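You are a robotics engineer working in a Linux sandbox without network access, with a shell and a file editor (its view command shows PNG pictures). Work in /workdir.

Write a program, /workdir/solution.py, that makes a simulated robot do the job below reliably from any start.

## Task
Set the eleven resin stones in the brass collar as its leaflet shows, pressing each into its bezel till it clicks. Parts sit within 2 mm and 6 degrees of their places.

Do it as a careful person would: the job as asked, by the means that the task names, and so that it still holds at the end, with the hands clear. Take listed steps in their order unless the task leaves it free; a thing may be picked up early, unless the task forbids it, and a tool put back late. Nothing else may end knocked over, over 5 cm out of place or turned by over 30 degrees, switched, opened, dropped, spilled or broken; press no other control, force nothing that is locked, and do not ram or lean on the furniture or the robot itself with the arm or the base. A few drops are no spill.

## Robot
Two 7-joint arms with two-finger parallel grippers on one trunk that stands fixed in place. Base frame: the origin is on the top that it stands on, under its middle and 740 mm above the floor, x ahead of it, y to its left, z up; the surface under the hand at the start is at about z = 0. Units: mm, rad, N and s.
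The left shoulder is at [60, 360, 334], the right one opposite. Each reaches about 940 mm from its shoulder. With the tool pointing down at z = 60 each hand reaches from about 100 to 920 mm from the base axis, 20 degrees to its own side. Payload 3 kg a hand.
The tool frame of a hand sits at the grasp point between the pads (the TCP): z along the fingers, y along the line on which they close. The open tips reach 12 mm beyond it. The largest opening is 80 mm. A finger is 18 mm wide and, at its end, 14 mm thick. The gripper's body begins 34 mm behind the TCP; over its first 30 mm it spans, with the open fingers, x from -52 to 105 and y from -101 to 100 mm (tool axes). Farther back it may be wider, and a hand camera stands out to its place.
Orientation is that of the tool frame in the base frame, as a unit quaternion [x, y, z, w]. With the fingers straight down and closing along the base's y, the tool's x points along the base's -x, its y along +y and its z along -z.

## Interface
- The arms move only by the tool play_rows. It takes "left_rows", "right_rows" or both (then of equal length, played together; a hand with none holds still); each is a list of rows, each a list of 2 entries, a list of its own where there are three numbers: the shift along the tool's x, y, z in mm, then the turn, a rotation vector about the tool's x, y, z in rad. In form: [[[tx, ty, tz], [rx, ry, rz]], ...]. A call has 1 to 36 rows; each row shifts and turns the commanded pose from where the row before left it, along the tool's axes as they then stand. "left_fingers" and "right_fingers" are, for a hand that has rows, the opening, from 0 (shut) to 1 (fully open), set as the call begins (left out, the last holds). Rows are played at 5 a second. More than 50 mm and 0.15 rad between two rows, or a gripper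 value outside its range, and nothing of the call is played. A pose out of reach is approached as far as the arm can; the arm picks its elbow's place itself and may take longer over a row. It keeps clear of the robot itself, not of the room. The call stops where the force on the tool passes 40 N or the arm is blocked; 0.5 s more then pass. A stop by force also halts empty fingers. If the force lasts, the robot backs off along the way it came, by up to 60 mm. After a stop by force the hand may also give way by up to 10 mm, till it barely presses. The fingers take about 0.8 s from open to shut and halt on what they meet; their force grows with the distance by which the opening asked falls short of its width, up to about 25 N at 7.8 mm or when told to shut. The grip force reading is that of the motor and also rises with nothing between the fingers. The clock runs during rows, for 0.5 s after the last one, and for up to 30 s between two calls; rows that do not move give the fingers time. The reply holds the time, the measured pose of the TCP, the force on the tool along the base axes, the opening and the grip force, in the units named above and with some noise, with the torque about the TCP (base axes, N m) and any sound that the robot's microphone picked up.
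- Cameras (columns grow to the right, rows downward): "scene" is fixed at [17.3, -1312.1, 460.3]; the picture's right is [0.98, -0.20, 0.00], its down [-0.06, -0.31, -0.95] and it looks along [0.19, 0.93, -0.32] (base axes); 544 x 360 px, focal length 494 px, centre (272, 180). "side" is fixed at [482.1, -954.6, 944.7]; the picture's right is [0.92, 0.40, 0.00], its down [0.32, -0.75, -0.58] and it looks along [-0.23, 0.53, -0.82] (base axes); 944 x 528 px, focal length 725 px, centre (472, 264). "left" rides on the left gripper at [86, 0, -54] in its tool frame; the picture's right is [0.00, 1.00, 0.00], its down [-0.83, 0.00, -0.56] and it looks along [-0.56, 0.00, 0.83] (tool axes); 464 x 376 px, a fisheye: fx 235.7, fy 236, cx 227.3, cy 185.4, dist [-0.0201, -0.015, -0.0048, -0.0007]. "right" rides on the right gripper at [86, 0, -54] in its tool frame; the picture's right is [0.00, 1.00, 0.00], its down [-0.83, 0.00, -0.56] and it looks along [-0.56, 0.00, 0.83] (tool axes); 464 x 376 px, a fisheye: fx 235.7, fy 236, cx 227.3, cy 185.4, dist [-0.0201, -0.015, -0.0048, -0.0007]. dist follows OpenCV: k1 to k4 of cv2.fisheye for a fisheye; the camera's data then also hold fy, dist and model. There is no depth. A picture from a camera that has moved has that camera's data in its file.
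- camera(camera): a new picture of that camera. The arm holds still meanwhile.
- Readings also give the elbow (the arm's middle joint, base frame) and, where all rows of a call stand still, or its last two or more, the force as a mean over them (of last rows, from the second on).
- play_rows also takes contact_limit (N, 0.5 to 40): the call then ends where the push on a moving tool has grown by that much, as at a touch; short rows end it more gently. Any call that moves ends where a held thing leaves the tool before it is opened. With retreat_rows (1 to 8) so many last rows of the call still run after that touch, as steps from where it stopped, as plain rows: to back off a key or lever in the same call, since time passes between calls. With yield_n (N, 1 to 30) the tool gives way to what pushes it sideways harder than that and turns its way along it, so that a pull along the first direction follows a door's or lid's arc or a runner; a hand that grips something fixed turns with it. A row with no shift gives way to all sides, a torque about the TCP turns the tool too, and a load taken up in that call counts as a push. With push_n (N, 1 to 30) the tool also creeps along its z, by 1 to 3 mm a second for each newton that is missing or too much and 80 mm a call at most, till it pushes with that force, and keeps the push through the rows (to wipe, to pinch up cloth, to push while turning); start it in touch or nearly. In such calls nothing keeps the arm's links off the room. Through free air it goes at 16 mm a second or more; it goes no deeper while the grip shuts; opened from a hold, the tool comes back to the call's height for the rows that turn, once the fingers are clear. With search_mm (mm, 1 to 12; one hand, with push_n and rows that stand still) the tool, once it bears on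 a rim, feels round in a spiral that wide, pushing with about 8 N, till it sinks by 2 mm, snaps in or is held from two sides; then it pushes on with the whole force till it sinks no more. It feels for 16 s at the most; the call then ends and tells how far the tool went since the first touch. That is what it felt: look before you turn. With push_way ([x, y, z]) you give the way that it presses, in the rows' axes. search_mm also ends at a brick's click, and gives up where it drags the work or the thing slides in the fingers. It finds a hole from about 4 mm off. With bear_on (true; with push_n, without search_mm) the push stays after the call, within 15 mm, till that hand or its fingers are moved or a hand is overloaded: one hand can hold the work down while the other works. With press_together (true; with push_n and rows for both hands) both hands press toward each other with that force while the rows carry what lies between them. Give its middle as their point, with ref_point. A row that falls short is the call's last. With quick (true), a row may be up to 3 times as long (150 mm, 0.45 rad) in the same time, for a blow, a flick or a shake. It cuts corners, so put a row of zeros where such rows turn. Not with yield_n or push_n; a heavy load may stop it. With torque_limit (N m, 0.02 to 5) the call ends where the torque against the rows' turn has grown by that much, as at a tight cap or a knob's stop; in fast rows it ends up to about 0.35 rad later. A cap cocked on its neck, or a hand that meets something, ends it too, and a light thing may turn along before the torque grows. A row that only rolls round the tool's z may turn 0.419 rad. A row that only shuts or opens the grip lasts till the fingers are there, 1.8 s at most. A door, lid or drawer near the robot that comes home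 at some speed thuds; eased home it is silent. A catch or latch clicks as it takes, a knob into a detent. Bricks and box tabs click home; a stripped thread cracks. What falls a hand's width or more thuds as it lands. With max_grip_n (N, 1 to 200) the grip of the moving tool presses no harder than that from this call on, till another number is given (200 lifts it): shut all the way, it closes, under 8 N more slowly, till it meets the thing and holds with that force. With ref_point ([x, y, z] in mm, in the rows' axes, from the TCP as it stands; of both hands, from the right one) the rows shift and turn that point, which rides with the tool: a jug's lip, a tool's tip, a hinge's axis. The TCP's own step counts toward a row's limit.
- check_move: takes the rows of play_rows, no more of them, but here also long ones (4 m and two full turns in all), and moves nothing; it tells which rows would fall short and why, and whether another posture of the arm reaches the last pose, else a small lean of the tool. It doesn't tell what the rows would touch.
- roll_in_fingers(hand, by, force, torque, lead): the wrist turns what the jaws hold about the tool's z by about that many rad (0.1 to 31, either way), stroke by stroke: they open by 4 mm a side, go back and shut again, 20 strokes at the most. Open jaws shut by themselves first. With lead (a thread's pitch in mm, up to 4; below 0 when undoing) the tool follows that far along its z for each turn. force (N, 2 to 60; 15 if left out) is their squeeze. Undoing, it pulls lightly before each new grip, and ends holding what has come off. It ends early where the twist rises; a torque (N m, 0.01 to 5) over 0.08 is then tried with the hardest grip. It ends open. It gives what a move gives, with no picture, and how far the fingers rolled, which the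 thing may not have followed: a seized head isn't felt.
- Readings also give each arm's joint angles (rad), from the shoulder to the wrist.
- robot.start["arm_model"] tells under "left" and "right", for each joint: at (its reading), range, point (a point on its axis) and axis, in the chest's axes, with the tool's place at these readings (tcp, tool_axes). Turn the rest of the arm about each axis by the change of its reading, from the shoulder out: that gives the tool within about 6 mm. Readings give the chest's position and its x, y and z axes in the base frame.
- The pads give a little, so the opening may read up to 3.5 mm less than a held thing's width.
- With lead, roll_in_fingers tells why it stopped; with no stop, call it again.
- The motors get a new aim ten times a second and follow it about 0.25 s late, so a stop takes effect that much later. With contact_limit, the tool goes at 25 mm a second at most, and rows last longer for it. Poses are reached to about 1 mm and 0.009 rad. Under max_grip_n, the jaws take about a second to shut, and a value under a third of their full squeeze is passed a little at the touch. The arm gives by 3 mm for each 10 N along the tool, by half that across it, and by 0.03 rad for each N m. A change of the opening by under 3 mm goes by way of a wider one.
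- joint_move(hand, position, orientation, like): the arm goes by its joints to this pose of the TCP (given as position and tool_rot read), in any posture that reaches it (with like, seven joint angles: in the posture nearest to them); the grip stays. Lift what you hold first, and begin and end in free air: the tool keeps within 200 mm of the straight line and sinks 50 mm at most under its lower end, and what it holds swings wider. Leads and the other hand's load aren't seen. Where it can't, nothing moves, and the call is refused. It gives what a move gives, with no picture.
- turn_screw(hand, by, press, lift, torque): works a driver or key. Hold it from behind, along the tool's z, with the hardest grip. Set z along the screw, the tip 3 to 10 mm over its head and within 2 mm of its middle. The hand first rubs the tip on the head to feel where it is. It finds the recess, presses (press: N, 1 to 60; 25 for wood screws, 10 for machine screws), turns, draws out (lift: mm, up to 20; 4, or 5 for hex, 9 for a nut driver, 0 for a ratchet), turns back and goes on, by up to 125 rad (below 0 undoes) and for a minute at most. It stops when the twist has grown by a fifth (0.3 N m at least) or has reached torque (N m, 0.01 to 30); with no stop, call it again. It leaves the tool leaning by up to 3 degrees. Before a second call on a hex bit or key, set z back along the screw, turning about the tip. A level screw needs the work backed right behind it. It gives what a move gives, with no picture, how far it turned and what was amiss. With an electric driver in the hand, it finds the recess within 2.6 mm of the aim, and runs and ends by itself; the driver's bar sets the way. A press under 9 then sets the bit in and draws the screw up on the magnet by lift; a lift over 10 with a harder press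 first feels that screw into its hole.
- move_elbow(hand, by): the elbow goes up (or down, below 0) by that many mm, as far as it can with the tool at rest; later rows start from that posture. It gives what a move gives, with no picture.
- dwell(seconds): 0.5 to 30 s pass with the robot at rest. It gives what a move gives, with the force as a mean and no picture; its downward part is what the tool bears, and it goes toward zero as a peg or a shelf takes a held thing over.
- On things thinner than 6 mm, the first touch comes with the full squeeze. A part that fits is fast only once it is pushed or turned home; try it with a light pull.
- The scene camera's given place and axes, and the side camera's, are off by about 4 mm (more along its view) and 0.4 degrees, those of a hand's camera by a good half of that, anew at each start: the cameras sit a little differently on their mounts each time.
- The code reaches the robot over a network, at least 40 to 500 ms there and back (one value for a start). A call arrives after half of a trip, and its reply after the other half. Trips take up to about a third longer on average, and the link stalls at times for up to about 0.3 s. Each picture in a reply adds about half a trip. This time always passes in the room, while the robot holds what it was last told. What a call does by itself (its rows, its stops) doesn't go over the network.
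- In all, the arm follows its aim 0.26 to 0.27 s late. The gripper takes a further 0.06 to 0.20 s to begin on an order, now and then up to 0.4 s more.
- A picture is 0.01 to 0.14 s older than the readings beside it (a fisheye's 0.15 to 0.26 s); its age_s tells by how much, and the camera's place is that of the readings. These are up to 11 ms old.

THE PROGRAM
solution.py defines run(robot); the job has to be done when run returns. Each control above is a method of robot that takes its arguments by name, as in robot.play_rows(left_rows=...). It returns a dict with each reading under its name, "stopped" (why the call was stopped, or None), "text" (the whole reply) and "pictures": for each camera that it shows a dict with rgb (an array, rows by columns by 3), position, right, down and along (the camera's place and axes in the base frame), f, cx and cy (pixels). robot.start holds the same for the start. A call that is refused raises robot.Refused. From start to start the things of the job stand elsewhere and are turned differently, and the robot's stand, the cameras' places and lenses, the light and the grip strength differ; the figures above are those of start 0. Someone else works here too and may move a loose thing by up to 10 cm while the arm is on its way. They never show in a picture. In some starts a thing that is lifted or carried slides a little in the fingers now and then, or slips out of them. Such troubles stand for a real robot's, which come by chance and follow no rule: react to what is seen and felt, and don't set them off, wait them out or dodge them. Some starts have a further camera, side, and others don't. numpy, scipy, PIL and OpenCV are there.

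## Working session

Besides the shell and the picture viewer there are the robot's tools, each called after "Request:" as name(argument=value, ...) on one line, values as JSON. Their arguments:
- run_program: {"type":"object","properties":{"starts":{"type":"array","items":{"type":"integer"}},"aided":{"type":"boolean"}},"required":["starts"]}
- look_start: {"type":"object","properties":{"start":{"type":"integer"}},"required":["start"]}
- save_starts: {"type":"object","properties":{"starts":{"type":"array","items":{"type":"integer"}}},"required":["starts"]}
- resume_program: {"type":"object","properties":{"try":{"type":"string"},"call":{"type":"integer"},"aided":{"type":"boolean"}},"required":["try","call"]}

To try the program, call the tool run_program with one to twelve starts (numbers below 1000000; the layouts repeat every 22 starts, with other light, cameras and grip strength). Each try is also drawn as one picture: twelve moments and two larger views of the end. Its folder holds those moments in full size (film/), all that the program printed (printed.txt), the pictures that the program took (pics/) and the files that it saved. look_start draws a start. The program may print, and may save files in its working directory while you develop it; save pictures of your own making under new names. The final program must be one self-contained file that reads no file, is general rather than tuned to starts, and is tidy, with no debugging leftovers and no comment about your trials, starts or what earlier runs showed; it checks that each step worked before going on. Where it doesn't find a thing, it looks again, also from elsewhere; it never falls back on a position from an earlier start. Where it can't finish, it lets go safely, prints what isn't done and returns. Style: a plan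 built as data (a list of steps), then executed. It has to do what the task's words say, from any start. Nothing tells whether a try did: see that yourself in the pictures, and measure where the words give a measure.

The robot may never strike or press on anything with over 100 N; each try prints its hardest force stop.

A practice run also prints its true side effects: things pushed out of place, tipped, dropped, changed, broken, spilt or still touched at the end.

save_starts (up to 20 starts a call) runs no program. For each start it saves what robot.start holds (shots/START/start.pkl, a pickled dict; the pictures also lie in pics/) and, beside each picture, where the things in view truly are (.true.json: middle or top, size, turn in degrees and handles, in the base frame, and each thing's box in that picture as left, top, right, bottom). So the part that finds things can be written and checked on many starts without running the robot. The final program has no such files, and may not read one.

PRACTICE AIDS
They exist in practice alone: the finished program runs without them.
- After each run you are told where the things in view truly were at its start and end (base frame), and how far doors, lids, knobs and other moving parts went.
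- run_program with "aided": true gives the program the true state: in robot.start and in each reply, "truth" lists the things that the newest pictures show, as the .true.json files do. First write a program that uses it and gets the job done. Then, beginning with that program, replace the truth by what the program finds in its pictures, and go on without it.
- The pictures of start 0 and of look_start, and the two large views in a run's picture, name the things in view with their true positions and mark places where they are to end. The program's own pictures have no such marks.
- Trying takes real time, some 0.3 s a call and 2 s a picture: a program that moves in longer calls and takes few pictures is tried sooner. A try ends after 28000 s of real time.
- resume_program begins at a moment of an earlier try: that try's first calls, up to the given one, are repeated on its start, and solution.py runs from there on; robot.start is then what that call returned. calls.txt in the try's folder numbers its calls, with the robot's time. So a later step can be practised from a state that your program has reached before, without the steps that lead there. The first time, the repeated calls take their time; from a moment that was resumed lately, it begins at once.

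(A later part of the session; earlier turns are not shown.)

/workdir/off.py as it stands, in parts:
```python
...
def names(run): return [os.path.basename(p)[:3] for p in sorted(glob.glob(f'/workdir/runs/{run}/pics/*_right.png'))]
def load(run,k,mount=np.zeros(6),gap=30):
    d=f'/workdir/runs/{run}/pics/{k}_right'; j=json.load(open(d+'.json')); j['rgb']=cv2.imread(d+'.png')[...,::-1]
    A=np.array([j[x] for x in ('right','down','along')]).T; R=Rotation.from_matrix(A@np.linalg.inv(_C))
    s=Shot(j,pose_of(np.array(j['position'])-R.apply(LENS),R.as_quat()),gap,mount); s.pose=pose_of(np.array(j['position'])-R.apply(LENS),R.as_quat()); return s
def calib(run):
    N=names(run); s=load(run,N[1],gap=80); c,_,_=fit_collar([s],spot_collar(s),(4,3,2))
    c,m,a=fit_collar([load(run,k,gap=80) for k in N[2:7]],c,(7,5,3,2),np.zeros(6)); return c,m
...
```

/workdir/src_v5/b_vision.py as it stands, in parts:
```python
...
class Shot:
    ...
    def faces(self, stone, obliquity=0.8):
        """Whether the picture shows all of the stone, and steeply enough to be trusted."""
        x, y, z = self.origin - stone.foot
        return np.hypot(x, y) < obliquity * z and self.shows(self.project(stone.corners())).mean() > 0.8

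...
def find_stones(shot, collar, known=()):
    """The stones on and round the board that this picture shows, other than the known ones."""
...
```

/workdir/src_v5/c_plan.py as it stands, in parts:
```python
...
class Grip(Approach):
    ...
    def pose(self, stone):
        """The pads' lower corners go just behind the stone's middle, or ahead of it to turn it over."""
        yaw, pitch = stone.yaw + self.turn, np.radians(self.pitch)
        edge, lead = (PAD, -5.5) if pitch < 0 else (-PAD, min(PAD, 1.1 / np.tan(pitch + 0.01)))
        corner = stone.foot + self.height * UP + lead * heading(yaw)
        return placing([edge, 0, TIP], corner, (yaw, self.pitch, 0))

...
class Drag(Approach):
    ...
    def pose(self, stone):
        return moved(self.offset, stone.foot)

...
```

```bash
cd /workdir; cat > t16.py <<'E'
from off import *
run,name=sys.argv[1:3]; c,m=calib(run); last=None
for k in names(run)[2:60]:
    s=load(run,k,m); S=[q for q in find_stones(s,c) if q.cut.name==name and s.faces(q)]
    if S: print(k,'tcp',s.pose[:3].round().astype(int),' '.join(f"({q.foot[0]:.0f},{q.foot[1]:.0f})" for q in sorted(S,key=lambda q:q.foot[1])),end=' | ')
print()
E
export OMP_NUM_THREADS=1; (python t16.py 063_start446 purple > v/a.txt; python t16.py 063_start455 teal > v/c.txt) & (python t16.py 063_start447 green > v/b.txt; python t16.py 063_start456 purple > v/d.txt); wait; for f in a b c d; do cut -c1-1500 v/$f.txt; echo; done
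```

```text
022 tcp [ 339 -390   93] (334,-542) | 036 tcp [ 369 -223  208] (249,-218) | 041 tcp [ 368 -564  207] (334,-542) | 045 tcp [ 368 -562  208] (334,-542) | 050 tcp [ 357 -391  207] (334,-542) (249,-217) | 054 tcp [ 368 -221  209] (249,-218) | 065 tcp [ 354 -556   73] (334,-542) | 079 tcp [ 367 -562  208] (411,-563) | 084 tcp [ 359 -391  209] (410,-562) (249,-218) | 088 tcp [ 369 -222  205] (249,-217) | 099 tcp [ 228 -306   65] (248,-217) | 144 tcp [ 382 -133   71] (251,-216) | 207 tcp [ 147 -196   67] (247,-218) | 239 tcp [ 323 -608   68] (408,-563) | 266 tcp [ 246 -196   66] (249,-217) | 270 tcp [ 250 -163   77] (249,-217) | 296 tcp [ 390 -326   78] (334,-326) | 301 tcp [ 430 -560   66] (411,-562) | 305 tcp [ 467 -550   78] (411,-562) | 328 tcp [ 392 -457   79] (334,-458) | 342 tcp [ 365 -310   52] (333,-326) | 353 tcp [ 422 -320   80] (334,-326) | 367 tcp [ 365 -474   53] (334,-457) | 377 tcp [ 409 -509   77] (335,-458) | 401 tcp [ 327 -372   78] (332,-456) | 426 tcp [ 325 -426   78] (331,-328) | 452 tcp [ 340 -356   78] (333,-327) | 476 tcp [ 342 -431   78] (333,-458) | 

034 tcp [ 370 -219  210] (424,-211) (372,-210) | 049 tcp [ 361 -390  210] (424,-210) (371,-210) | 054 tcp [ 368 -217  206] (424,-211) (372,-210) | 083 tcp [ 322 -149   72] (372,-210) | 132 tcp [ 404 -130   72] (424,-211) (372,-210) | 166 tcp [ 449 -199   69] (424,-210) (372,-209) | 170 tcp [ 445 -217   70] (424,-210) (372,-210) | 186 tcp [ 359 -389  210] (372,-210) | 190 tcp [ 368 -218  207] (372,-210) | 195 tcp [ 487 -151  178] (482,-222) (371,-210) | 201 tcp [ 425 -214   73] (482,-222) | 214 tcp [ 462 -163   98] (371,-210) (460,-199) | 236 tcp [ 321 -570   73] (303,-553) | 240 tcp [ 320 -148   68] (372,-210) | 244 tcp [ 341 -124   78] (372,-210) | 283 tcp [ 313 -351   53] (371,-212) | 359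 tcp [ 392 -322   78] (372,-210) | 363 tcp [ 358 -616   69] (302,-553) | 367 tcp [ 350 -649   78] (303,-553) | 381 tcp [ 337 -453   53] (303,-554) | 395 tcp [ 392 -453   77] (303,-552) | 408 tcp [ 366 -305   53] (372,-210) | 420 tcp [ 420 -315   78] (372,-211) | 428 tcp [ 241 -553   67] (302,-553) | 451 tcp [ 416 -498   79] (302,-554) | 

039 tcp [ 368 -557  210] (162,-601) | 044 tcp [ 366 -556  208] (162,-601) | 219 tcp [ 169 -622   70] (162,-601) | 223 tcp [ 148 -614   68] (162,-601) | 227 tcp [ 128 -643   77] (161,-601) | 242 tcp [ 366 -556  207] (212,-616) | 256 tcp [ 226 -601   68] (212,-616) | 261 tcp [ 199 -632   69] (212,-616) | 265 tcp [ 176 -656   78] (212,-616) | 288 tcp [ 357 -388   78] (302,-388) | 315 tcp [ 370 -349   80] (302,-389) | 330 tcp [ 312 -424   52] (302,-389) | 340 tcp [ 309 -479   78] (300,-387) | 365 tcp [ 334 -321   53] (300,-387) | 375 tcp [ 390 -321   77] (301,-386) | 397 tcp [ 333 -450   53] (299,-389) | 406 tcp [ 389 -451   81] (300,-388) | 424 tcp [ 364 -305   53] (300,-386) | 435 tcp [ 418 -306   80] (302,-386) | 451 tcp [ 362 -468   52] (301,-388) | 

036 tcp [ 365 -225  209] (256,-102) | 041 tcp [ 365 -566  206] (395,-573) | 045 tcp [ 370 -562  208] (395,-573) | 050 tcp [ 357 -391  208] (395,-573) | 055 tcp [ 370 -225  211] (256,-102) | 086 tcp [259 -80  73] (256,-102) | 091 tcp [ 248 -157   67] (256,-102) | 107 tcp [ 295 -107   72] (280,-125) | 131 tcp [ 384 -219   72] (362,-227) | 136 tcp [ 411 -183   68] (362,-227) | 146 tcp [ 381 -647   40] (396,-573) | 155 tcp [ 401 -654   72] (396,-573) | 160 tcp [ 314 -638   69] (396,-573) | 164 tcp [ 305 -670   78] (394,-575) | 192 tcp [ 294 -224   67] (362,-228) | 196 tcp [ 305 -269   68] (362,-227) | 258 tcp [ 383 -223   67] (362,-227) | 262 tcp [ 417 -212   79] (362,-227) | 289 tcp [ 389 -328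   79] (332,-327) | 293 tcp [ 414 -563   67] (395,-573) | 297 tcp [ 443 -543   80] (395,-573) | 311 tcp [ 368 -562  210] (316,-572) | 315 tcp [ 359 -396  207] (316,-572) (332,-328) | 319 tcp [ 369 -222  207] (332,-327) | 325 tcp [ 332 -561   70] (316,-572) | 329 tcp [ 365 -545   78] (316,-572) | 351 tcp [ 391 -459   78] (334,-458) | 367 tcp [ 363 -312   53] (332,-327) | 381 tcp [ 419 -322   79] (334,-327) | 394 tcp [ 367 -476   53] (334,-458) | 404 tcp [ 408 -512   80] (334,-458) | 432 tcp [ 326 -372   78] (333,-458) | 456 tcp [ 326 -426   80] (330,-329) | 480 tcp [ 338 -357   78] (331,-327) | 
```

Request:
run_program(starts=[458,459,460,461,462,463,464,465,466,467,468,469])

```text
start 458: the program ran to its end; ended at 844 s after 499 calls; force stops 0; side effects: none; picture: runs/064_start458/film.png
truly, at the start (base frame, mm): oval teal stone middle [388.0, -443.0, 6.0], turned 4.0 degrees; square orange stone middle [190.0, -80.0, 6.0], turned -82.0 degrees; square orange stone middle [195.0, -320.0, 6.0], turned -152.0 degrees; oval purple stone middle [292.0, -386.0, 6.0], turned -44.0 degrees; oval purple stone middle [140.0, -24.0, 6.0], turned -171.0 degrees; round red stone middle [180.0, -277.0, 6.0], turned -52.0 degrees; round red stone middle [246.0, 26.0, 6.0], turned -102.0 degrees; round blue stone middle [406.0, 10.0, 6.0], turned -94.0 degrees; round blue stone middle [344.0, -425.0, 6.0], turned -61.0 degrees; six-sided green stone middle [368.0, -43.0, 6.0], turned -111.0 degrees; six-sided green stone middle [284.0, 84.0, 6.0], turned -30.0 degrees; collar leaflet middle [602.0, -262.0, 133.0], turned -90.0 degrees; teal bead vial middle [230.0, -585.0, 23.0], turned -90.0 degrees; clasp tin middle [290.0, -585.0, 9.0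], turned -90.0 degrees; orange bead vial middle [170.0, -585.0, 23.0], turned -90.0 degrees; purple bead vial middle [290.0, -645.0, 23.0], turned -90.0 degrees
truly, at the end (base frame, mm): oval teal stone middle [301.0, -190.0, 30.0], turned 91.0 degrees; square orange stone middle [311.0, -153.0, 29.0], turned 0.0 degrees; square orange stone middle [312.0, -227.0, 29.0], turned -179.0 degrees; oval purple stone middle [334.0, -256.0, 30.0], turned -89.0 degrees; oval purple stone middle [332.0, -124.0, 30.0], turned 91.0 degrees; round red stone middle [364.0, -271.0, 30.0], turned -99.0 degrees; round red stone middle [363.0, -108.0, 30.0], turned -122.0 degrees; round blue stone middle [269.0, -169.0, 30.0], turned -127.0 degrees; round blue stone middle [269.0, -212.0, 30.0], turned -52.0 degrees; six-sided green stone middle [291.0, -255.0, 29.0], turned -149.0 degrees; six-sided green stone middle [290.0, -125.0, 29.0], turned -30.0 degrees; collar leaflet middle [602.0, -262.0, 133.0], turned -90.0 degrees; brass collar middle [358.0, -190.0, 23.0], turned -89.0 degrees; loom leaflet middle [614.0, 405.0, 133.0], turned -90.0 degrees; blue thread spool middle [475.0, 290.0, 18.0], turned -90.0 degrees; clasp tin middle [290.0, -585.0, 9.0], turned -90.0 degrees
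All eleven stones are set.

start 459: the program ran to its end; ended at 877 s after 592 calls; force stops 0; side effects: none; picture: runs/064_start459/film.png
truly, at the start (base frame, mm): oval teal stone middle [382.0, -444.0, 6.0], turned -58.0 degrees; square orange stone middle [354.0, -13.0, 6.0], turned -52.0 degrees; square orange stone middle [317.0, -407.0, 6.0], turned -113.0 degrees; oval purple stone middle [296.0, -348.0, 6.0], turned -80.0 degrees; oval purple stone middle [161.0, 44.0, 6.0], turned -162.0 degrees; round red stone middle [107.0, -257.0, 6.0], turned -68.0 degrees; round red stone middle [239.0, -28.0, 6.0], turned -78.0 degrees; round blue stone middle [201.0, -140.0, 6.0], turned -62.0 degrees; round blue stone middle [182.0, -284.0, 6.0], turned -105.0 degrees; six-sided green stone middle [436.0, 0.0, 6.0], turned -81.0 degrees; six-sided green stone middle [167.0, -57.0, 6.0], turned -45.0 degrees; collar leaflet middle [602.0, -175.0, 133.0], turned -87.0 degrees; clasp tin middle [290.0, -585.0, 9.0], turned -90.0 degrees; teal bead vial middle [230.0, -585.0, 23.0], turned -90.0 degrees; purple bead vial middle [290.0, -645.0, 23.0], turned -90.0 degrees; orange bead vial middle [170.0, -585.0, 23.0], turned -90.0 degrees
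truly, at the end (base frame, mm): oval teal stone middle [301.0, -191.0, 30.0], turned -88.0 degrees; square orange stone middle [311.0, -154.0, 29.0], turned 0.0 degrees; square orange stone middle [312.0, -227.0, 29.0], turned 0.0 degrees; oval purple stone middle [334.0, -256.0, 30.0], turned -91.0 degrees; oval purple stone middle [333.0, -125.0, 30.0], turned -90.0 degrees; round red stone middle [364.0, -272.0, 30.0], turned -105.0 degrees; round red stone middle [363.0, -109.0, 30.0], turned -101.0 degrees; round blue stone middle [269.0, -170.0, 30.0], turned -94.0 degrees; round blue stone middle [269.0, -212.0, 30.0], turned -137.0 degrees; six-sided green stone middle [290.0, -126.0, 29.0], turned 31.0 degrees; six-sided green stone middle [291.0, -256.0, 29.0], turned -29.0 degrees; brass collar middle [358.0, -190.0, 23.0], turned -90.0 degrees; collar leaflet middle [602.0, -175.0, 133.0], turned -87.0 degrees; loom leaflet middle [614.0, 405.0, 133.0], turned -90.0 degrees; blue thread spool middle [475.0, 290.0, 18.0], turned -90.0 degrees; clasp tin middle [290.0, -585.0, 9.0], turned -90.0 degrees
All eleven stones are set.

start 460: the program ran to its end; ended at 876 s after 493 calls; force stops 0; side effects: none; picture: runs/064_start460/film.png
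truly, at the start (base frame, mm): oval teal stone middle [278.0, -441.0, 6.0], turned -12.0 degrees; square orange stone middle [199.0, 0.0, 6.0], turned -88.0 degrees; square orange stone middle [171.0, -270.0, 6.0], turned -140.0 degrees; oval purple stone middle [428.0, -377.0, 6.0], turned -57.0 degrees; oval purple stone middle [200.0, 63.0, 6.0], turned -142.0 degrees; round red stone middle [224.0, -338.0, 6.0], turned -112.0 degrees; round red stone middle [370.0, 26.0, 6.0], turned -110.0 degrees; round blue stone middle [295.0, -18.0, 6.0], turned -75.0 degrees; round blue stone middle [328.0, -415.0, 6.0], turned -120.0 degrees; six-sided green stone middle [356.0, -35.0, 6.0], turned -111.0 degrees; six-sided green stone middle [175.0, -54.0, 6.0], turned -71.0 degrees; collar leaflet middle [598.0, -201.0, 133.0], turned -91.0 degrees; clasp tin middle [290.0, -585.0, 9.0], turned -90.0 degrees; purple bead vial middle [290.0, -645.0, 23.0], turned -90.0 degrees; teal bead vial middle [230.0, -585.0, 23.0], turned -90.0 degrees; white elastic reel middle [230.0, -645.0, 15.0], turned -90.0 degrees
truly, at the end (base frame, mm): oval teal stone middle [301.0, -191.0, 30.0], turned 92.0 degrees; square orange stone middle [311.0, -228.0, 29.0], turned 1.0 degrees; square orange stone middle [310.0, -155.0, 29.0], turned -89.0 degrees; oval purple stone middle [333.0, -257.0, 30.0], turned 91.0 degrees; oval purple stone middle [332.0, -125.0, 30.0], turned 91.0 degrees; round red stone middle [364.0, -273.0, 30.0], turned -112.0 degrees; round red stone middle [362.0, -109.0, 30.0], turned -124.0 degrees; round blue stone middle [268.0, -170.0, 30.0], turned -114.0 degrees; round blue stone middle [269.0, -213.0, 30.0], turned -91.0 degrees; six-sided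 green stone middle [289.0, -127.0, 29.0], turned -90.0 degrees; six-sided green stone middle [291.0, -256.0, 29.0], turned -90.0 degrees; brass collar middle [358.0, -191.0, 23.0], turned -89.0 degrees; collar leaflet middle [598.0, -201.0, 133.0], turned -91.0 degrees; loom leaflet middle [614.0, 405.0, 133.0], turned -90.0 degrees; blue thread spool middle [475.0, 290.0, 18.0], turned -90.0 degrees; clasp tin middle [290.0, -585.0, 9.0], turned -90.0 degrees
lay out the purple stones: the fingers shut to 0 mm on the purple stone
All eleven stones are set.

start 461: the program ran to its end; ended at 617 s after 457 calls; force stops 0; side effects: none; picture: runs/064_start461/film.png
truly, at the start (base frame, mm): oval teal stone middle [416.0, -574.0, 6.0], turned -56.0 degrees; square orange stone middle [278.0, -201.0, 6.0], turned -108.0 degrees; square orange stone middle [292.0, -556.0, 6.0], turned -158.0 degrees; oval purple stone middle [302.0, -596.0, 6.0], turned -16.0 degrees; oval purple stone middle [340.0, -248.0, 6.0], turned -168.0 degrees; round red stone middle [217.0, -550.0, 6.0], turned -115.0 degrees; round red stone middle [245.0, -133.0, 6.0], turned -104.0 degrees; round blue stone middle [357.0, -202.0, 6.0], turned -105.0 degrees; round blue stone middle [335.0, -640.0, 6.0], turned -117.0 degrees; six-sided green stone middle [439.0, -200.0, 6.0], turned -101.0 degrees; six-sided green stone middle [292.0, -114.0, 6.0], turned -55.0 degrees; brass collar middle [358.0, -390.0, 23.0], turned -90.0 degrees; blue thread spool middle [475.0, 90.0, 18.0], turned -90.0 degrees; comb bar middle [365.0, -50.0, 10.0], turned -90.0 degrees; collar leaflet middle [595.0, -411.0, 133.0], turned -94.0 degrees; loom leaflet middle [614.0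, 205.0, 133.0], turned -90.0 degrees
truly, at the end (base frame, mm): oval teal stone middle [302.0, -391.0, 30.0], turned -91.0 degrees; square orange stone middle [312.0, -354.0, 29.0], turned 179.0 degrees; square orange stone middle [312.0, -428.0, 29.0], turned -179.0 degrees; oval purple stone middle [334.0, -457.0, 30.0], turned 90.0 degrees; oval purple stone middle [334.0, -325.0, 30.0], turned 90.0 degrees; round red stone middle [364.0, -473.0, 30.0], turned -109.0 degrees; round red stone middle [364.0, -309.0, 30.0], turned 163.0 degrees; round blue stone middle [270.0, -370.0, 30.0], turned -134.0 degrees; round blue stone middle [270.0, -412.0, 30.0], turned -52.0 degrees; six-sided green stone middle [291.0, -456.0, 29.0], turned -90.0 degrees; six-sided green stone middle [291.0, -326.0, 29.0], turned -31.0 degrees; brass collar middle [359.0, -391.0, 23.0], turned -90.0 degrees; collar leaflet middle [595.0, -411.0, 133.0], turned -94.0 degrees; loom leaflet middle [614.0, 205.0, 133.0], turned -90.0 degrees; comb bar middle [365.0, -50.0, 10.0], turned -90.0 degrees; white bead pot middle [475.0, 263.0, 16.0], turned -90.0 degrees
set the left purple stone: the fingers shut to 0 mm on the purple stone
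All eleven stones are set.

start 462: the program ran to its end; ended at 673 s after 472 calls; force stops 0; side effects: none; picture: runs/064_start462/film.png
truly, at the start (base frame, mm): oval teal stone middle [162.0, -589.0, 6.0], turned -56.0 degrees; square orange stone middle [194.0, -284.0, 6.0], turned -83.0 degrees; square orange stone middle [170.0, -543.0, 6.0], turned -151.0 degrees; oval purple stone middle [399.0, -570.0, 6.0], turned -37.0 degrees; oval purple stone middle [344.0, -118.0, 6.0], turned -152.0 degrees; round red stone middle [198.0, -438.0, 6.0], turned -68.0 degrees; round red stone middle [407.0, -198.0, 6.0], turned -82.0 degrees; round blue stone middle [279.0, -239.0, 6.0], turned -51.0 degrees; round blue stone middle [330.0, -628.0, 6.0], turned -83.0 degrees; six-sided green stone middle [361.0, -250.0, 6.0], turned -53.0 degrees; six-sided green stone middle [408.0, -156.0, 6.0], turned -11.0 degrees; vial stopper middle [95.0, -814.0, 9.0], turned 90.0 degrees; orange bead vial middle [170.0, -785.0, 23.0], turned -90.0 degrees; blue thread spool middle [475.0, 90.0, 18.0], turned -90.0 degrees; comb bar middle [365.0, -50.0, 10.0], turned -90.0 degrees; green bead vial middle [170.0, -845.0, 23.0], turned -90.0 degrees
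truly, at the end (base frame, mm): oval teal stone middle [301.0, -388.0, 30.0], turned 91.0 degrees; square orange stone middle [311.0, -352.0, 29.0], turned -91.0 degrees; square orange stone middle [311.0, -425.0, 29.0], turned 179.0 degrees; oval purple stone middle [332.0, -454.0, 30.0], turned -91.0 degrees; oval purple stone middle [334.0, -323.0, 30.0], turned -92.0 degrees; round red stone middle [363.0, -471.0, 30.0], turned -44.0 degrees; round red stone middle [364.0, -307.0, 30.0], turned -116.0 degrees; round blue stone middle [269.0, -367.0, 30.0], turned -131.0 degrees; round blue stone middle [269.0, -409.0, 30.0], turned -26.0 degrees; six-sided green stone middle [290.0, -453.0, 29.0], turned -90.0 degrees; six-sided green stone middle [291.0, -323.0, 29.0], turned -30.0 degrees; brass collar middle [358.0, -389.0, 23.0], turned -91.0 degrees; collar leaflet middle [588.0, -386.0, 133.0], turned -88.0 degrees; loom leaflet middle [614.0, 205.0, 133.0], turned -90.0 degrees; comb bar middle [365.0, -50.0, 10.0], turned -90.0 degrees; white bead pot middle [475.0, 263.0, 16.0], turned -90.0 degrees
All eleven stones are set.

start 463: the program ran to its end; ended at 683 s after 478 calls; force stops 0; side effects: none; picture: runs/064_start463/film.png
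truly, at the start (base frame, mm): oval teal stone middle [398.0, -603.0, 6.0], turned 8.0 degrees; square orange stone middle [168.0, -234.0, 6.0], turned -56.0 degrees; square orange stone middle [353.0, -601.0, 6.0], turned -92.0 degrees; oval purple stone middle [292.0, -552.0, 6.0], turned -63.0 degrees; oval purple stone middle [286.0, -254.0, 6.0], turned -161.0 degrees; round red stone middle [199.0, -475.0, 6.0], turned -62.0 degrees; round red stone middle [426.0, -187.0, 6.0], turned -80.0 degrees; round blue stone middle [208.0, -350.0, 6.0], turned -101.0 degrees; round blue stone middle [185.0, -557.0, 6.0], turned -56.0 degrees; six-sided green stone middle [367.0, -236.0, 6.0], turned -71.0 degrees; six-sided green stone middle [291.0, -130.0, 6.0], turned -38.0 degrees; loom leaflet middle [614.0, 205.0, 133.0], turned -90.0 degrees; blue thread spool middle [475.0, 90.0, 18.0], turned -90.0 degrees; vial stopper middle [95.0, -814.0, 9.0], turned 90.0 degrees; orange bead vial middle [170.0, -785.0, 23.0], turned -90.0 degrees; green bead vial middle [170.0, -845.0, 23.0], turned -90.0 degrees
truly, at the end (base frame, mm): oval teal stone middle [300.0, -391.0, 30.0], turned 91.0 degrees; square orange stone middle [310.0, -354.0, 29.0], turned -90.0 degrees; square orange stone middle [311.0, -428.0, 29.0], turned -179.0 degrees; oval purple stone middle [333.0, -456.0, 30.0], turned -88.0 degrees; oval purple stone middle [331.0, -325.0, 30.0], turned -90.0 degrees; round red stone middle [364.0, -472.0, 30.0], turned -65.0 degrees; round red stone middle [362.0, -308.0, 30.0], turned -109.0 degrees; round blue stone middle [269.0, -413.0, 30.0], turned 115.0 degrees; round blue stone middle [268.0, -370.0, 30.0], turned 3.0 degrees; six-sided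 green stone middle [291.0, -456.0, 29.0], turned -149.0 degrees; six-sided green stone middle [289.0, -326.0, 29.0], turned -30.0 degrees; collar leaflet middle [591.0, -337.0, 133.0], turned -93.0 degrees; brass collar middle [357.0, -390.0, 23.0], turned -89.0 degrees; loom leaflet middle [614.0, 205.0, 133.0], turned -90.0 degrees; comb bar middle [365.0, -50.0, 10.0], turned -90.0 degrees; white bead pot middle [475.0, 263.0, 16.0], turned -90.0 degrees
All eleven stones are set.

start 464: the program ran to its end; ended at 712 s after 473 calls; force stops 0; side effects: none; picture: runs/064_start464/film.png
truly, at the start (base frame, mm): oval teal stone middle [336.0, -626.0, 6.0], turned -6.0 degrees; square orange stone middle [138.0, -252.0, 6.0], turned -91.0 degrees; square orange stone middle [189.0, -514.0, 6.0], turned -133.0 degrees; oval purple stone middle [268.0, -580.0, 6.0], turned -85.0 degrees; oval purple stone middle [259.0, -125.0, 6.0], turned -137.0 degrees; round red stone middle [321.0, -535.0, 6.0], turned -58.0 degrees; round red stone middle [357.0, -140.0, 6.0], turned -59.0 degrees; round blue stone middle [277.0, -170.0, 6.0], turned -106.0 degrees; round blue stone middle [171.0, -605.0, 6.0], turned -97.0 degrees; six-sided green stone middle [385.0, -236.0, 6.0], turned -85.0 degrees; six-sided green stone middle [160.0, -179.0, 6.0], turned -59.0 degrees; blue thread spool middle [475.0, 90.0, 18.0], turned -90.0 degrees; warp roller middle [373.0, 10.0, 12.0], turned -90.0 degrees; comb bar middle [365.0, -50.0, 10.0], turned -90.0 degrees; red bead pot middle [475.0, 147.0, 16.0], turned -90.0 degrees; loom leaflet middle [614.0, 205.0, 133.0], turned -90.0 degrees
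truly, at the end (base frame, mm): oval teal stone middle [301.0, -390.0, 30.0], turned 89.0 degrees; square orange stone middle [311.0, -353.0, 29.0], turned 179.0 degrees; square orange stone middle [311.0, -426.0, 29.0], turned 179.0 degrees; oval purple stone middle [332.0, -455.0, 30.0], turned -89.0 degrees; oval purple stone middle [333.0, -324.0, 30.0], turned -92.0 degrees; round red stone middle [363.0, -472.0, 30.0], turned 25.0 degrees; round red stone middle [364.0, -308.0, 30.0], turned -147.0 degrees; round blue stone middle [269.0, -368.0, 30.0], turned -146.0 degrees; round blue stone middle [268.0, -411.0, 30.0], turned -45.0 degrees; six-sided green stone middle [290.0, -454.0, 29.0], turned -150.0 degrees; six-sided green stone middle [290.0, -325.0, 29.0], turned -149.0 degrees; brass collar middle [357.0, -390.0, 23.0], turned -90.0 degrees; collar leaflet middle [596.0, -346.0, 133.0], turned -90.0 degrees; loom leaflet middle [614.0, 205.0, 133.0], turned -90.0 degrees; comb bar middle [365.0, -50.0, 10.0], turned -90.0 degrees; white bead pot middle [475.0, 263.0, 16.0], turned -90.0 degrees
All eleven stones are set.

start 465: the program ran to its end; ended at 923 s after 601 calls; force stops 0; side effects: none; picture: runs/064_start465/film.png
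truly, at the start (base frame, mm): oval teal stone middle [411.0, -441.0, 6.0], turned -40.0 degrees; square orange stone middle [118.0, -78.0, 6.0], turned -72.0 degrees; square orange stone middle [170.0, -250.0, 6.0], turned -120.0 degrees; oval purple stone middle [352.0, -356.0, 6.0], turned -46.0 degrees; oval purple stone middle [202.0, -79.0, 6.0], turned -154.0 degrees; round red stone middle [167.0, -350.0, 6.0], turned -81.0 degrees; round red stone middle [365.0, -41.0, 6.0], turned -117.0 degrees; round blue stone middle [265.0, -45.0, 6.0], turned -80.0 degrees; round blue stone middle [195.0, -294.0, 6.0], turned -81.0 degrees; six-sided green stone middle [419.0, -5.0, 6.0], turned -98.0 degrees; six-sided green stone middle [284.0, 49.0, 6.0], turned -20.0 degrees; collar leaflet middle [586.0, -169.0, 133.0], turned -91.0 degrees; clasp tin middle [290.0, -585.0, 9.0], turned -90.0 degrees; purple bead vial middle [290.0, -645.0, 23.0], turned -90.0 degrees; teal bead vial middle [230.0, -585.0, 23.0], turned -90.0 degrees; white elastic reel middle [230.0, -645.0, 15.0], turned -90.0 degrees
truly, at the end (base frame, mm): oval teal stone middle [302.0, -190.0, 30.0], turned -90.0 degrees; square orange stone middle [312.0, -227.0, 29.0], turned 0.0 degrees; square orange stone middle [312.0, -153.0, 29.0], turned -90.0 degrees; oval purple stone middle [334.0, -124.0, 30.0], turned -89.0 degrees; oval purple stone middle [333.0, -256.0, 30.0], turned -90.0 degrees; round red stone middle [364.0, -272.0, 30.0], turned -67.0 degrees; round red stone middle [364.0, -108.0, 30.0], turned -158.0 degrees; round blue stone middle [270.0, -168.0, 30.0], turned -151.0 degrees; round blue stone middle [269.0, -211.0, 30.0], turned -33.0 degrees; six-sided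 green stone middle [291.0, -255.0, 29.0], turned -90.0 degrees; six-sided green stone middle [291.0, -125.0, 29.0], turned -30.0 degrees; brass collar middle [358.0, -190.0, 23.0], turned -90.0 degrees; collar leaflet middle [586.0, -169.0, 133.0], turned -91.0 degrees; loom leaflet middle [614.0, 405.0, 133.0], turned -90.0 degrees; blue thread spool middle [475.0, 290.0, 18.0], turned -90.0 degrees; clasp tin middle [290.0, -585.0, 9.0], turned -90.0 degrees
All eleven stones are set.

start 466: the program ran to its end; ended at 995 s after 664 calls; force stops 0; side effects: none; picture: runs/064_start466/film.png
truly, at the start (base frame, mm): oval teal stone middle [414.0, -412.0, 6.0], turned -43.0 degrees; square orange stone middle [194.0, -132.0, 6.0], turned -57.0 degrees; square orange stone middle [309.0, -355.0, 6.0], turned -142.0 degrees; oval purple stone middle [400.0, -340.0, 6.0], turned -28.0 degrees; oval purple stone middle [110.0, -81.0, 6.0], turned -165.0 degrees; round red stone middle [162.0, -257.0, 6.0], turned -108.0 degrees; round red stone middle [252.0, -50.0, 6.0], turned -58.0 degrees; round blue stone middle [314.0, 0.0, 6.0], turned -88.0 degrees; round blue stone middle [285.0, -403.0, 6.0], turned -95.0 degrees; six-sided green stone middle [357.0, -5.0, 6.0], turned -99.0 degrees; six-sided green stone middle [394.0, 75.0, 6.0], turned -23.0 degrees; collar leaflet middle [587.0, -249.0, 133.0], turned -89.0 degrees; clasp tin middle [290.0, -585.0, 9.0], turned -90.0 degrees; purple bead vial middle [290.0, -645.0, 23.0], turned -90.0 degrees; teal bead vial middle [230.0, -585.0, 23.0], turned -90.0 degrees; white elastic reel middle [230.0, -645.0, 15.0], turned -90.0 degrees
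truly, at the end (base frame, mm): oval teal stone middle [300.0, -188.0, 30.0], turned 90.0 degrees; square orange stone middle [311.0, -152.0, 29.0], turned 0.0 degrees; square orange stone middle [310.0, -225.0, 29.0], turned -90.0 degrees; oval purple stone middle [331.0, -254.0, 30.0], turned -89.0 degrees; oval purple stone middle [333.0, -123.0, 30.0], turned 89.0 degrees; round red stone middle [361.0, -271.0, 30.0], turned -155.0 degrees; round red stone middle [364.0, -107.0, 30.0], turned -121.0 degrees; round blue stone middle [268.0, -166.0, 30.0], turned -116.0 degrees; round blue stone middle [268.0, -209.0, 30.0], turned -58.0 degrees; six-sided green stone middle [290.0, -123.0, 29.0], turned -31.0 degrees; six-sided green stone middle [288.0, -253.0, 29.0], turned -91.0 degrees; collar leaflet middle [587.0, -249.0, 133.0], turned -89.0 degrees; brass collar middle [357.0, -189.0, 23.0], turned -91.0 degrees; loom leaflet middle [614.0, 405.0, 133.0], turned -90.0 degrees; blue thread spool middle [475.0, 290.0, 18.0], turned -90.0 degrees; clasp tin middle [290.0, -585.0, 9.0], turned -90.0 degrees
lay out the green stones: the green stone slipped out of the fingers
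set the left purple stone: stopped in row 13 (right hand): the held thing left the tool; the commanded pose is now the measured one
set the left blue stone: stopped in row 12 (right hand): the held thing left the tool; the commanded pose is now the measured one
All eleven stones are set.

start 467: the program ran to its end; ended at 770 s after 547 calls; force stops 0; side effects: none; picture: runs/064_start467/film.png
truly, at the start (base frame, mm): oval teal stone middle [429.0, -580.0, 6.0], turned -32.0 degrees; square orange stone middle [293.0, -195.0, 6.0], turned -72.0 degrees; square orange stone middle [218.0, -504.0, 6.0], turned -154.0 degrees; oval purple stone middle [376.0, -543.0, 6.0], turned -37.0 degrees; oval purple stone middle [161.0, -197.0, 6.0], turned -129.0 degrees; round red stone middle [192.0, -596.0, 6.0], turned -106.0 degrees; round red stone middle [328.0, -229.0, 6.0], turned -98.0 degrees; round blue stone middle [156.0, -248.0, 6.0], turned -98.0 degrees; round blue stone middle [302.0, -605.0, 6.0], turned -117.0 degrees; six-sided green stone middle [407.0, -187.0, 6.0], turned -53.0 degrees; six-sided green stone middle [368.0, -246.0, 6.0], turned -26.0 degrees; collar leaflet middle [597.0, -374.0, 133.0], turned -87.0 degrees; blue thread spool middle [475.0, 90.0, 18.0], turned -90.0 degrees; comb bar middle [365.0, -50.0, 10.0], turned -90.0 degrees; warp roller middle [373.0, 10.0, 12.0], turned -90.0 degrees; brass collar middle [358.0, -390.0, 23.0], turned -90.0 degrees
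truly, at the end (base frame, mm): oval teal stone middle [300.0, -391.0, 30.0], turned 92.0 degrees; square orange stone middle [310.0, -355.0, 29.0], turned -89.0 degrees; square orange stone middle [311.0, -428.0, 29.0], turned -179.0 degrees; oval purple stone middle [333.0, -457.0, 30.0], turned -88.0 degrees; oval purple stone middle [331.0, -325.0, 30.0], turned -90.0 degrees; round red stone middle [364.0, -472.0, 30.0], turned -84.0 degrees; round red stone middle [361.0, -309.0, 30.0], turned -137.0 degrees; round blue stone middle [269.0, -413.0, 30.0], turned -159.0 degrees; round blue stone middle [268.0, -371.0, 30.0], turned -68.0 degrees; six-sided green stone middle [288.0, -327.0, 29.0], turned -89.0 degrees; six-sided green stone middle [291.0, -456.0, 29.0], turned -90.0 degrees; brass collar middle [357.0, -390.0, 23.0], turned -89.0 degrees; collar leaflet middle [597.0, -374.0, 133.0], turned -87.0 degrees; loom leaflet middle [614.0, 205.0, 133.0], turned -90.0 degrees; comb bar middle [365.0, -50.0, 10.0], turned -90.0 degrees; white bead pot middle [475.0, 263.0, 16.0], turned -90.0 degrees
All eleven stones are set.

start 468: the program ran to its end; ended at 741 s after 525 calls; force stops 0; side effects: none; picture: runs/064_start468/film.png
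truly, at the start (base frame, mm): oval teal stone middle [362.0, -638.0, 6.0], turned -40.0 degrees; square orange stone middle [147.0, -230.0, 6.0], turned -84.0 degrees; square orange stone middle [309.0, -591.0, 6.0], turned -143.0 degrees; oval purple stone middle [334.0, -541.0, 6.0], turned -53.0 degrees; oval purple stone middle [248.0, -216.0, 6.0], turned -170.0 degrees; round red stone middle [205.0, -519.0, 6.0], turned -114.0 degrees; round red stone middle [402.0, -192.0, 6.0], turned -74.0 degrees; round blue stone middle [180.0, -349.0, 6.0], turned -100.0 degrees; round blue stone middle [179.0, -578.0, 6.0], turned -110.0 degrees; six-sided green stone middle [354.0, -236.0, 6.0], turned -63.0 degrees; six-sided green stone middle [290.0, -163.0, 6.0], turned -51.0 degrees; vial stopper middle [95.0, -814.0, 9.0], turned 90.0 degrees; orange bead vial middle [170.0, -785.0, 23.0], turned -90.0 degrees; green bead vial middle [170.0, -845.0, 23.0], turned -90.0 degrees; blue thread spool middle [475.0, 90.0, 18.0], turned -90.0 degrees; vial stopper middle [95.0, -870.0, 9.0], turned 90.0 degrees
truly, at the end (base frame, mm): oval teal stone middle [301.0, -389.0, 30.0], turned -90.0 degrees; square orange stone middle [312.0, -352.0, 29.0], turned 179.0 degrees; square orange stone middle [311.0, -426.0, 29.0], turned 179.0 degrees; oval purple stone middle [332.0, -455.0, 30.0], turned -90.0 degrees; oval purple stone middle [334.0, -324.0, 30.0], turned 89.0 degrees; round red stone middle [363.0, -471.0, 30.0], turned -108.0 degrees; round red stone middle [364.0, -308.0, 30.0], turned -100.0 degrees; round blue stone middle [269.0, -367.0, 30.0], turned -164.0 degrees; round blue stone middle [269.0, -410.0, 30.0], turned -61.0 degrees; six-sided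 green stone middle [291.0, -324.0, 29.0], turned -30.0 degrees; six-sided green stone middle [290.0, -454.0, 29.0], turned -90.0 degrees; brass collar middle [358.0, -390.0, 23.0], turned -91.0 degrees; collar leaflet middle [591.0, -424.0, 133.0], turned -92.0 degrees; loom leaflet middle [614.0, 205.0, 133.0], turned -90.0 degrees; comb bar middle [365.0, -50.0, 10.0], turned -90.0 degrees; white bead pot middle [475.0, 263.0, 16.0], turned -90.0 degrees
lay out the purple stones: the fingers met something beside the purple stone
All eleven stones are set.

start 469: the program ran to its end; ended at 907 s after 618 calls; force stops 0; side effects: none; picture: runs/064_start469/film.png
truly, at the start (base frame, mm): oval teal stone middle [415.0, -643.0, 6.0], turned -43.0 degrees; square orange stone middle [135.0, -258.0, 6.0], turned -39.0 degrees; square orange stone middle [173.0, -549.0, 6.0], turned -137.0 degrees; oval purple stone middle [362.0, -595.0, 6.0], turned -31.0 degrees; oval purple stone middle [200.0, -201.0, 6.0], turned -148.0 degrees; round red stone middle [254.0, -524.0, 6.0], turned -120.0 degrees; round red stone middle [242.0, -205.0, 6.0], turned -126.0 degrees; round blue stone middle [216.0, -257.0, 6.0], turned -80.0 degrees; round blue stone middle [215.0, -602.0, 6.0], turned -126.0 degrees; six-sided green stone middle [371.0, -210.0, 6.0], turned -92.0 degrees; six-sided green stone middle [423.0, -211.0, 6.0], turned -17.0 degrees; blue thread spool middle [475.0, 90.0, 18.0], turned -90.0 degrees; loom leaflet middle [614.0, 205.0, 133.0], turned -90.0 degrees; vial stopper middle [95.0, -814.0, 9.0], turned 90.0 degrees; orange bead vial middle [170.0, -785.0, 23.0], turned -90.0 degrees; green bead vial middle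 [170.0, -845.0, 23.0], turned -90.0 degrees
truly, at the end (base frame, mm): oval teal stone middle [301.0, -388.0, 30.0], turned -91.0 degrees; square orange stone middle [311.0, -351.0, 29.0], turned -91.0 degrees; square orange stone middle [311.0, -425.0, 29.0], turned 179.0 degrees; oval purple stone middle [332.0, -454.0, 30.0], turned -91.0 degrees; oval purple stone middle [333.0, -323.0, 30.0], turned 90.0 degrees; round red stone middle [362.0, -471.0, 30.0], turned -64.0 degrees; round red stone middle [364.0, -307.0, 30.0], turned -171.0 degrees; round blue stone middle [269.0, -366.0, 30.0], turned -73.0 degrees; round blue stone middle [268.0, -409.0, 30.0], turned -131.0 degrees; six-sided green stone middle [291.0, -323.0, 29.0], turned -151.0 degrees; six-sided green stone middle [289.0, -453.0, 29.0], turned 30.0 degrees; brass collar middle [358.0, -389.0, 23.0], turned -91.0 degrees; collar leaflet middle [599.0, -368.0, 133.0], turned -92.0 degrees; loom leaflet middle [614.0, 205.0, 133.0], turned -90.0 degrees; comb bar middle [365.0, -50.0, 10.0], turned -90.0 degrees; white bead pot middle [475.0, 263.0, 16.0], turned -90.0 degrees
set the left red stone: stopped in row 10 (right hand): the held thing left the tool; the commanded pose is now the measured one
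set the right blue stone: stopped in row 15 (right hand): the held thing left the tool; the commanded pose is now the measured one
All eleven stones are set.
```

View /workdir/runs/064_start469/film.png

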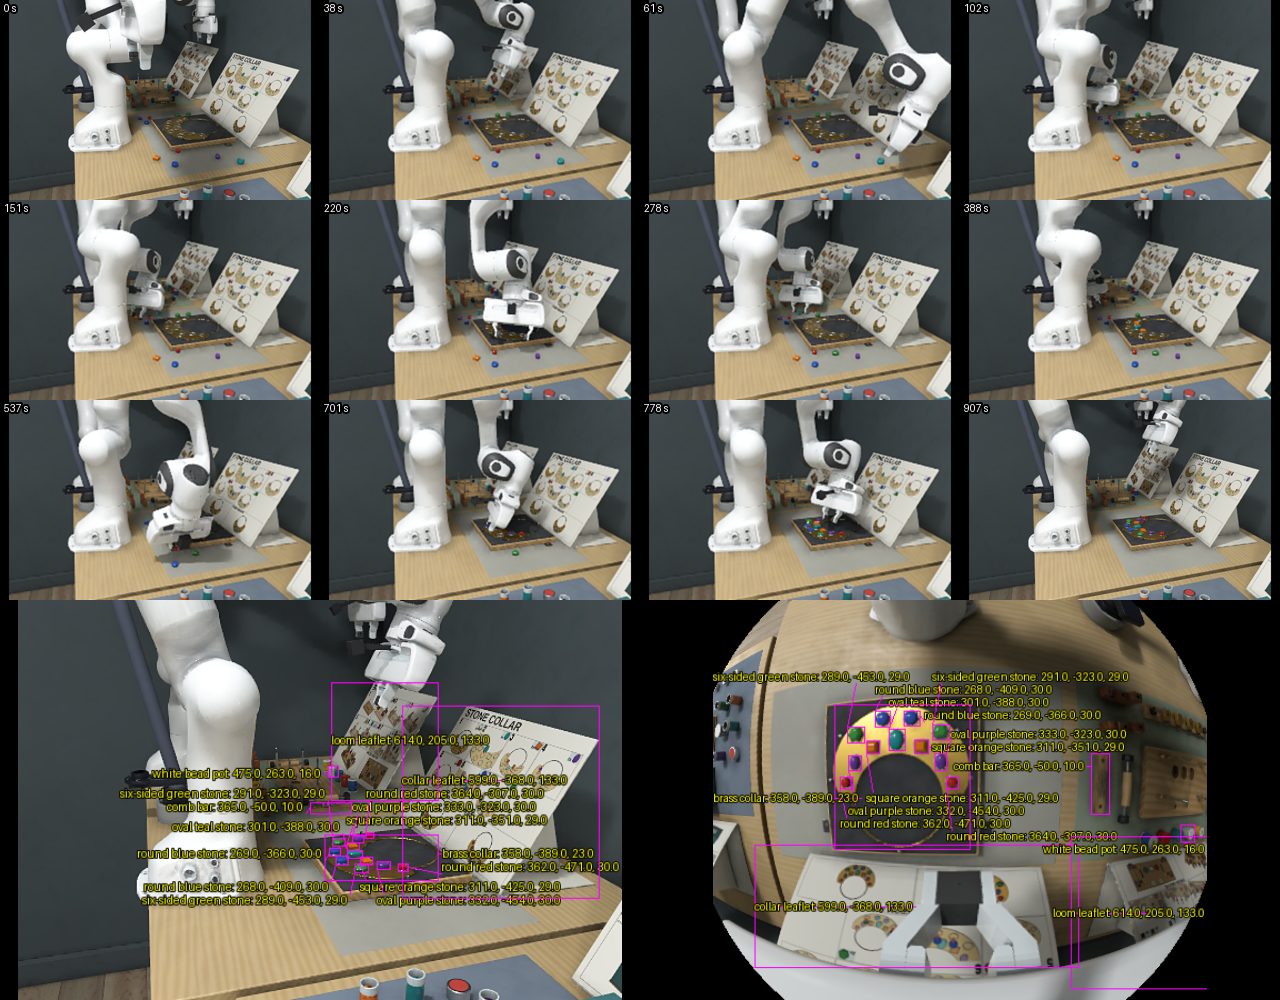

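```bash
cd /workdir; cmp solution.py runs/064_start469/solution.py && cmp solution.py runs/063_start446/solution.py && echo same; grep -nE "dbg|DBG|truth|open\(|pickle|sleep|trial of|start [0-9]" solution.py; grep -n "^import\|^from\|print(" solution.py; cat runs/06[34]_start*/printed.txt | grep -v "not in sight\|no blue stone" | sed 's/^[^:]*: //; s/stopped in row [0-9]*/stopped/; s/the [a-z]* stone/the stone/' | sort | uniq -c
```

```text
same
7:import itertools
8:import re
9:from dataclasses import dataclass, replace
10:from functools import cache, cached_property
12:import cv2
13:import numpy as np
14:from scipy.ndimage import gaussian_filter1d, gaussian_laplace, map_coordinates
15:from scipy.optimize import least_squares
16:from scipy.spatial.transform import Rotation
1685:        print(f"{name}: {setback}")
1714:        print("Not done: " + "; ".join(step.name for step in remaining if step.needed))
1716:        print("All eleven stones are set.")
     23 All eleven stones are set.
      1 set the right blue stone; set the left green stone; set the right green stone; check the collar
      5 stopped (right hand): the held thing left the tool; the commanded pose is now the measured one
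      1 the fingers met something beside the stone
      6 the fingers shut to 0 mm on the stone
      1 the stone is not where it was
      2 the stone slipped out of the fingers
```

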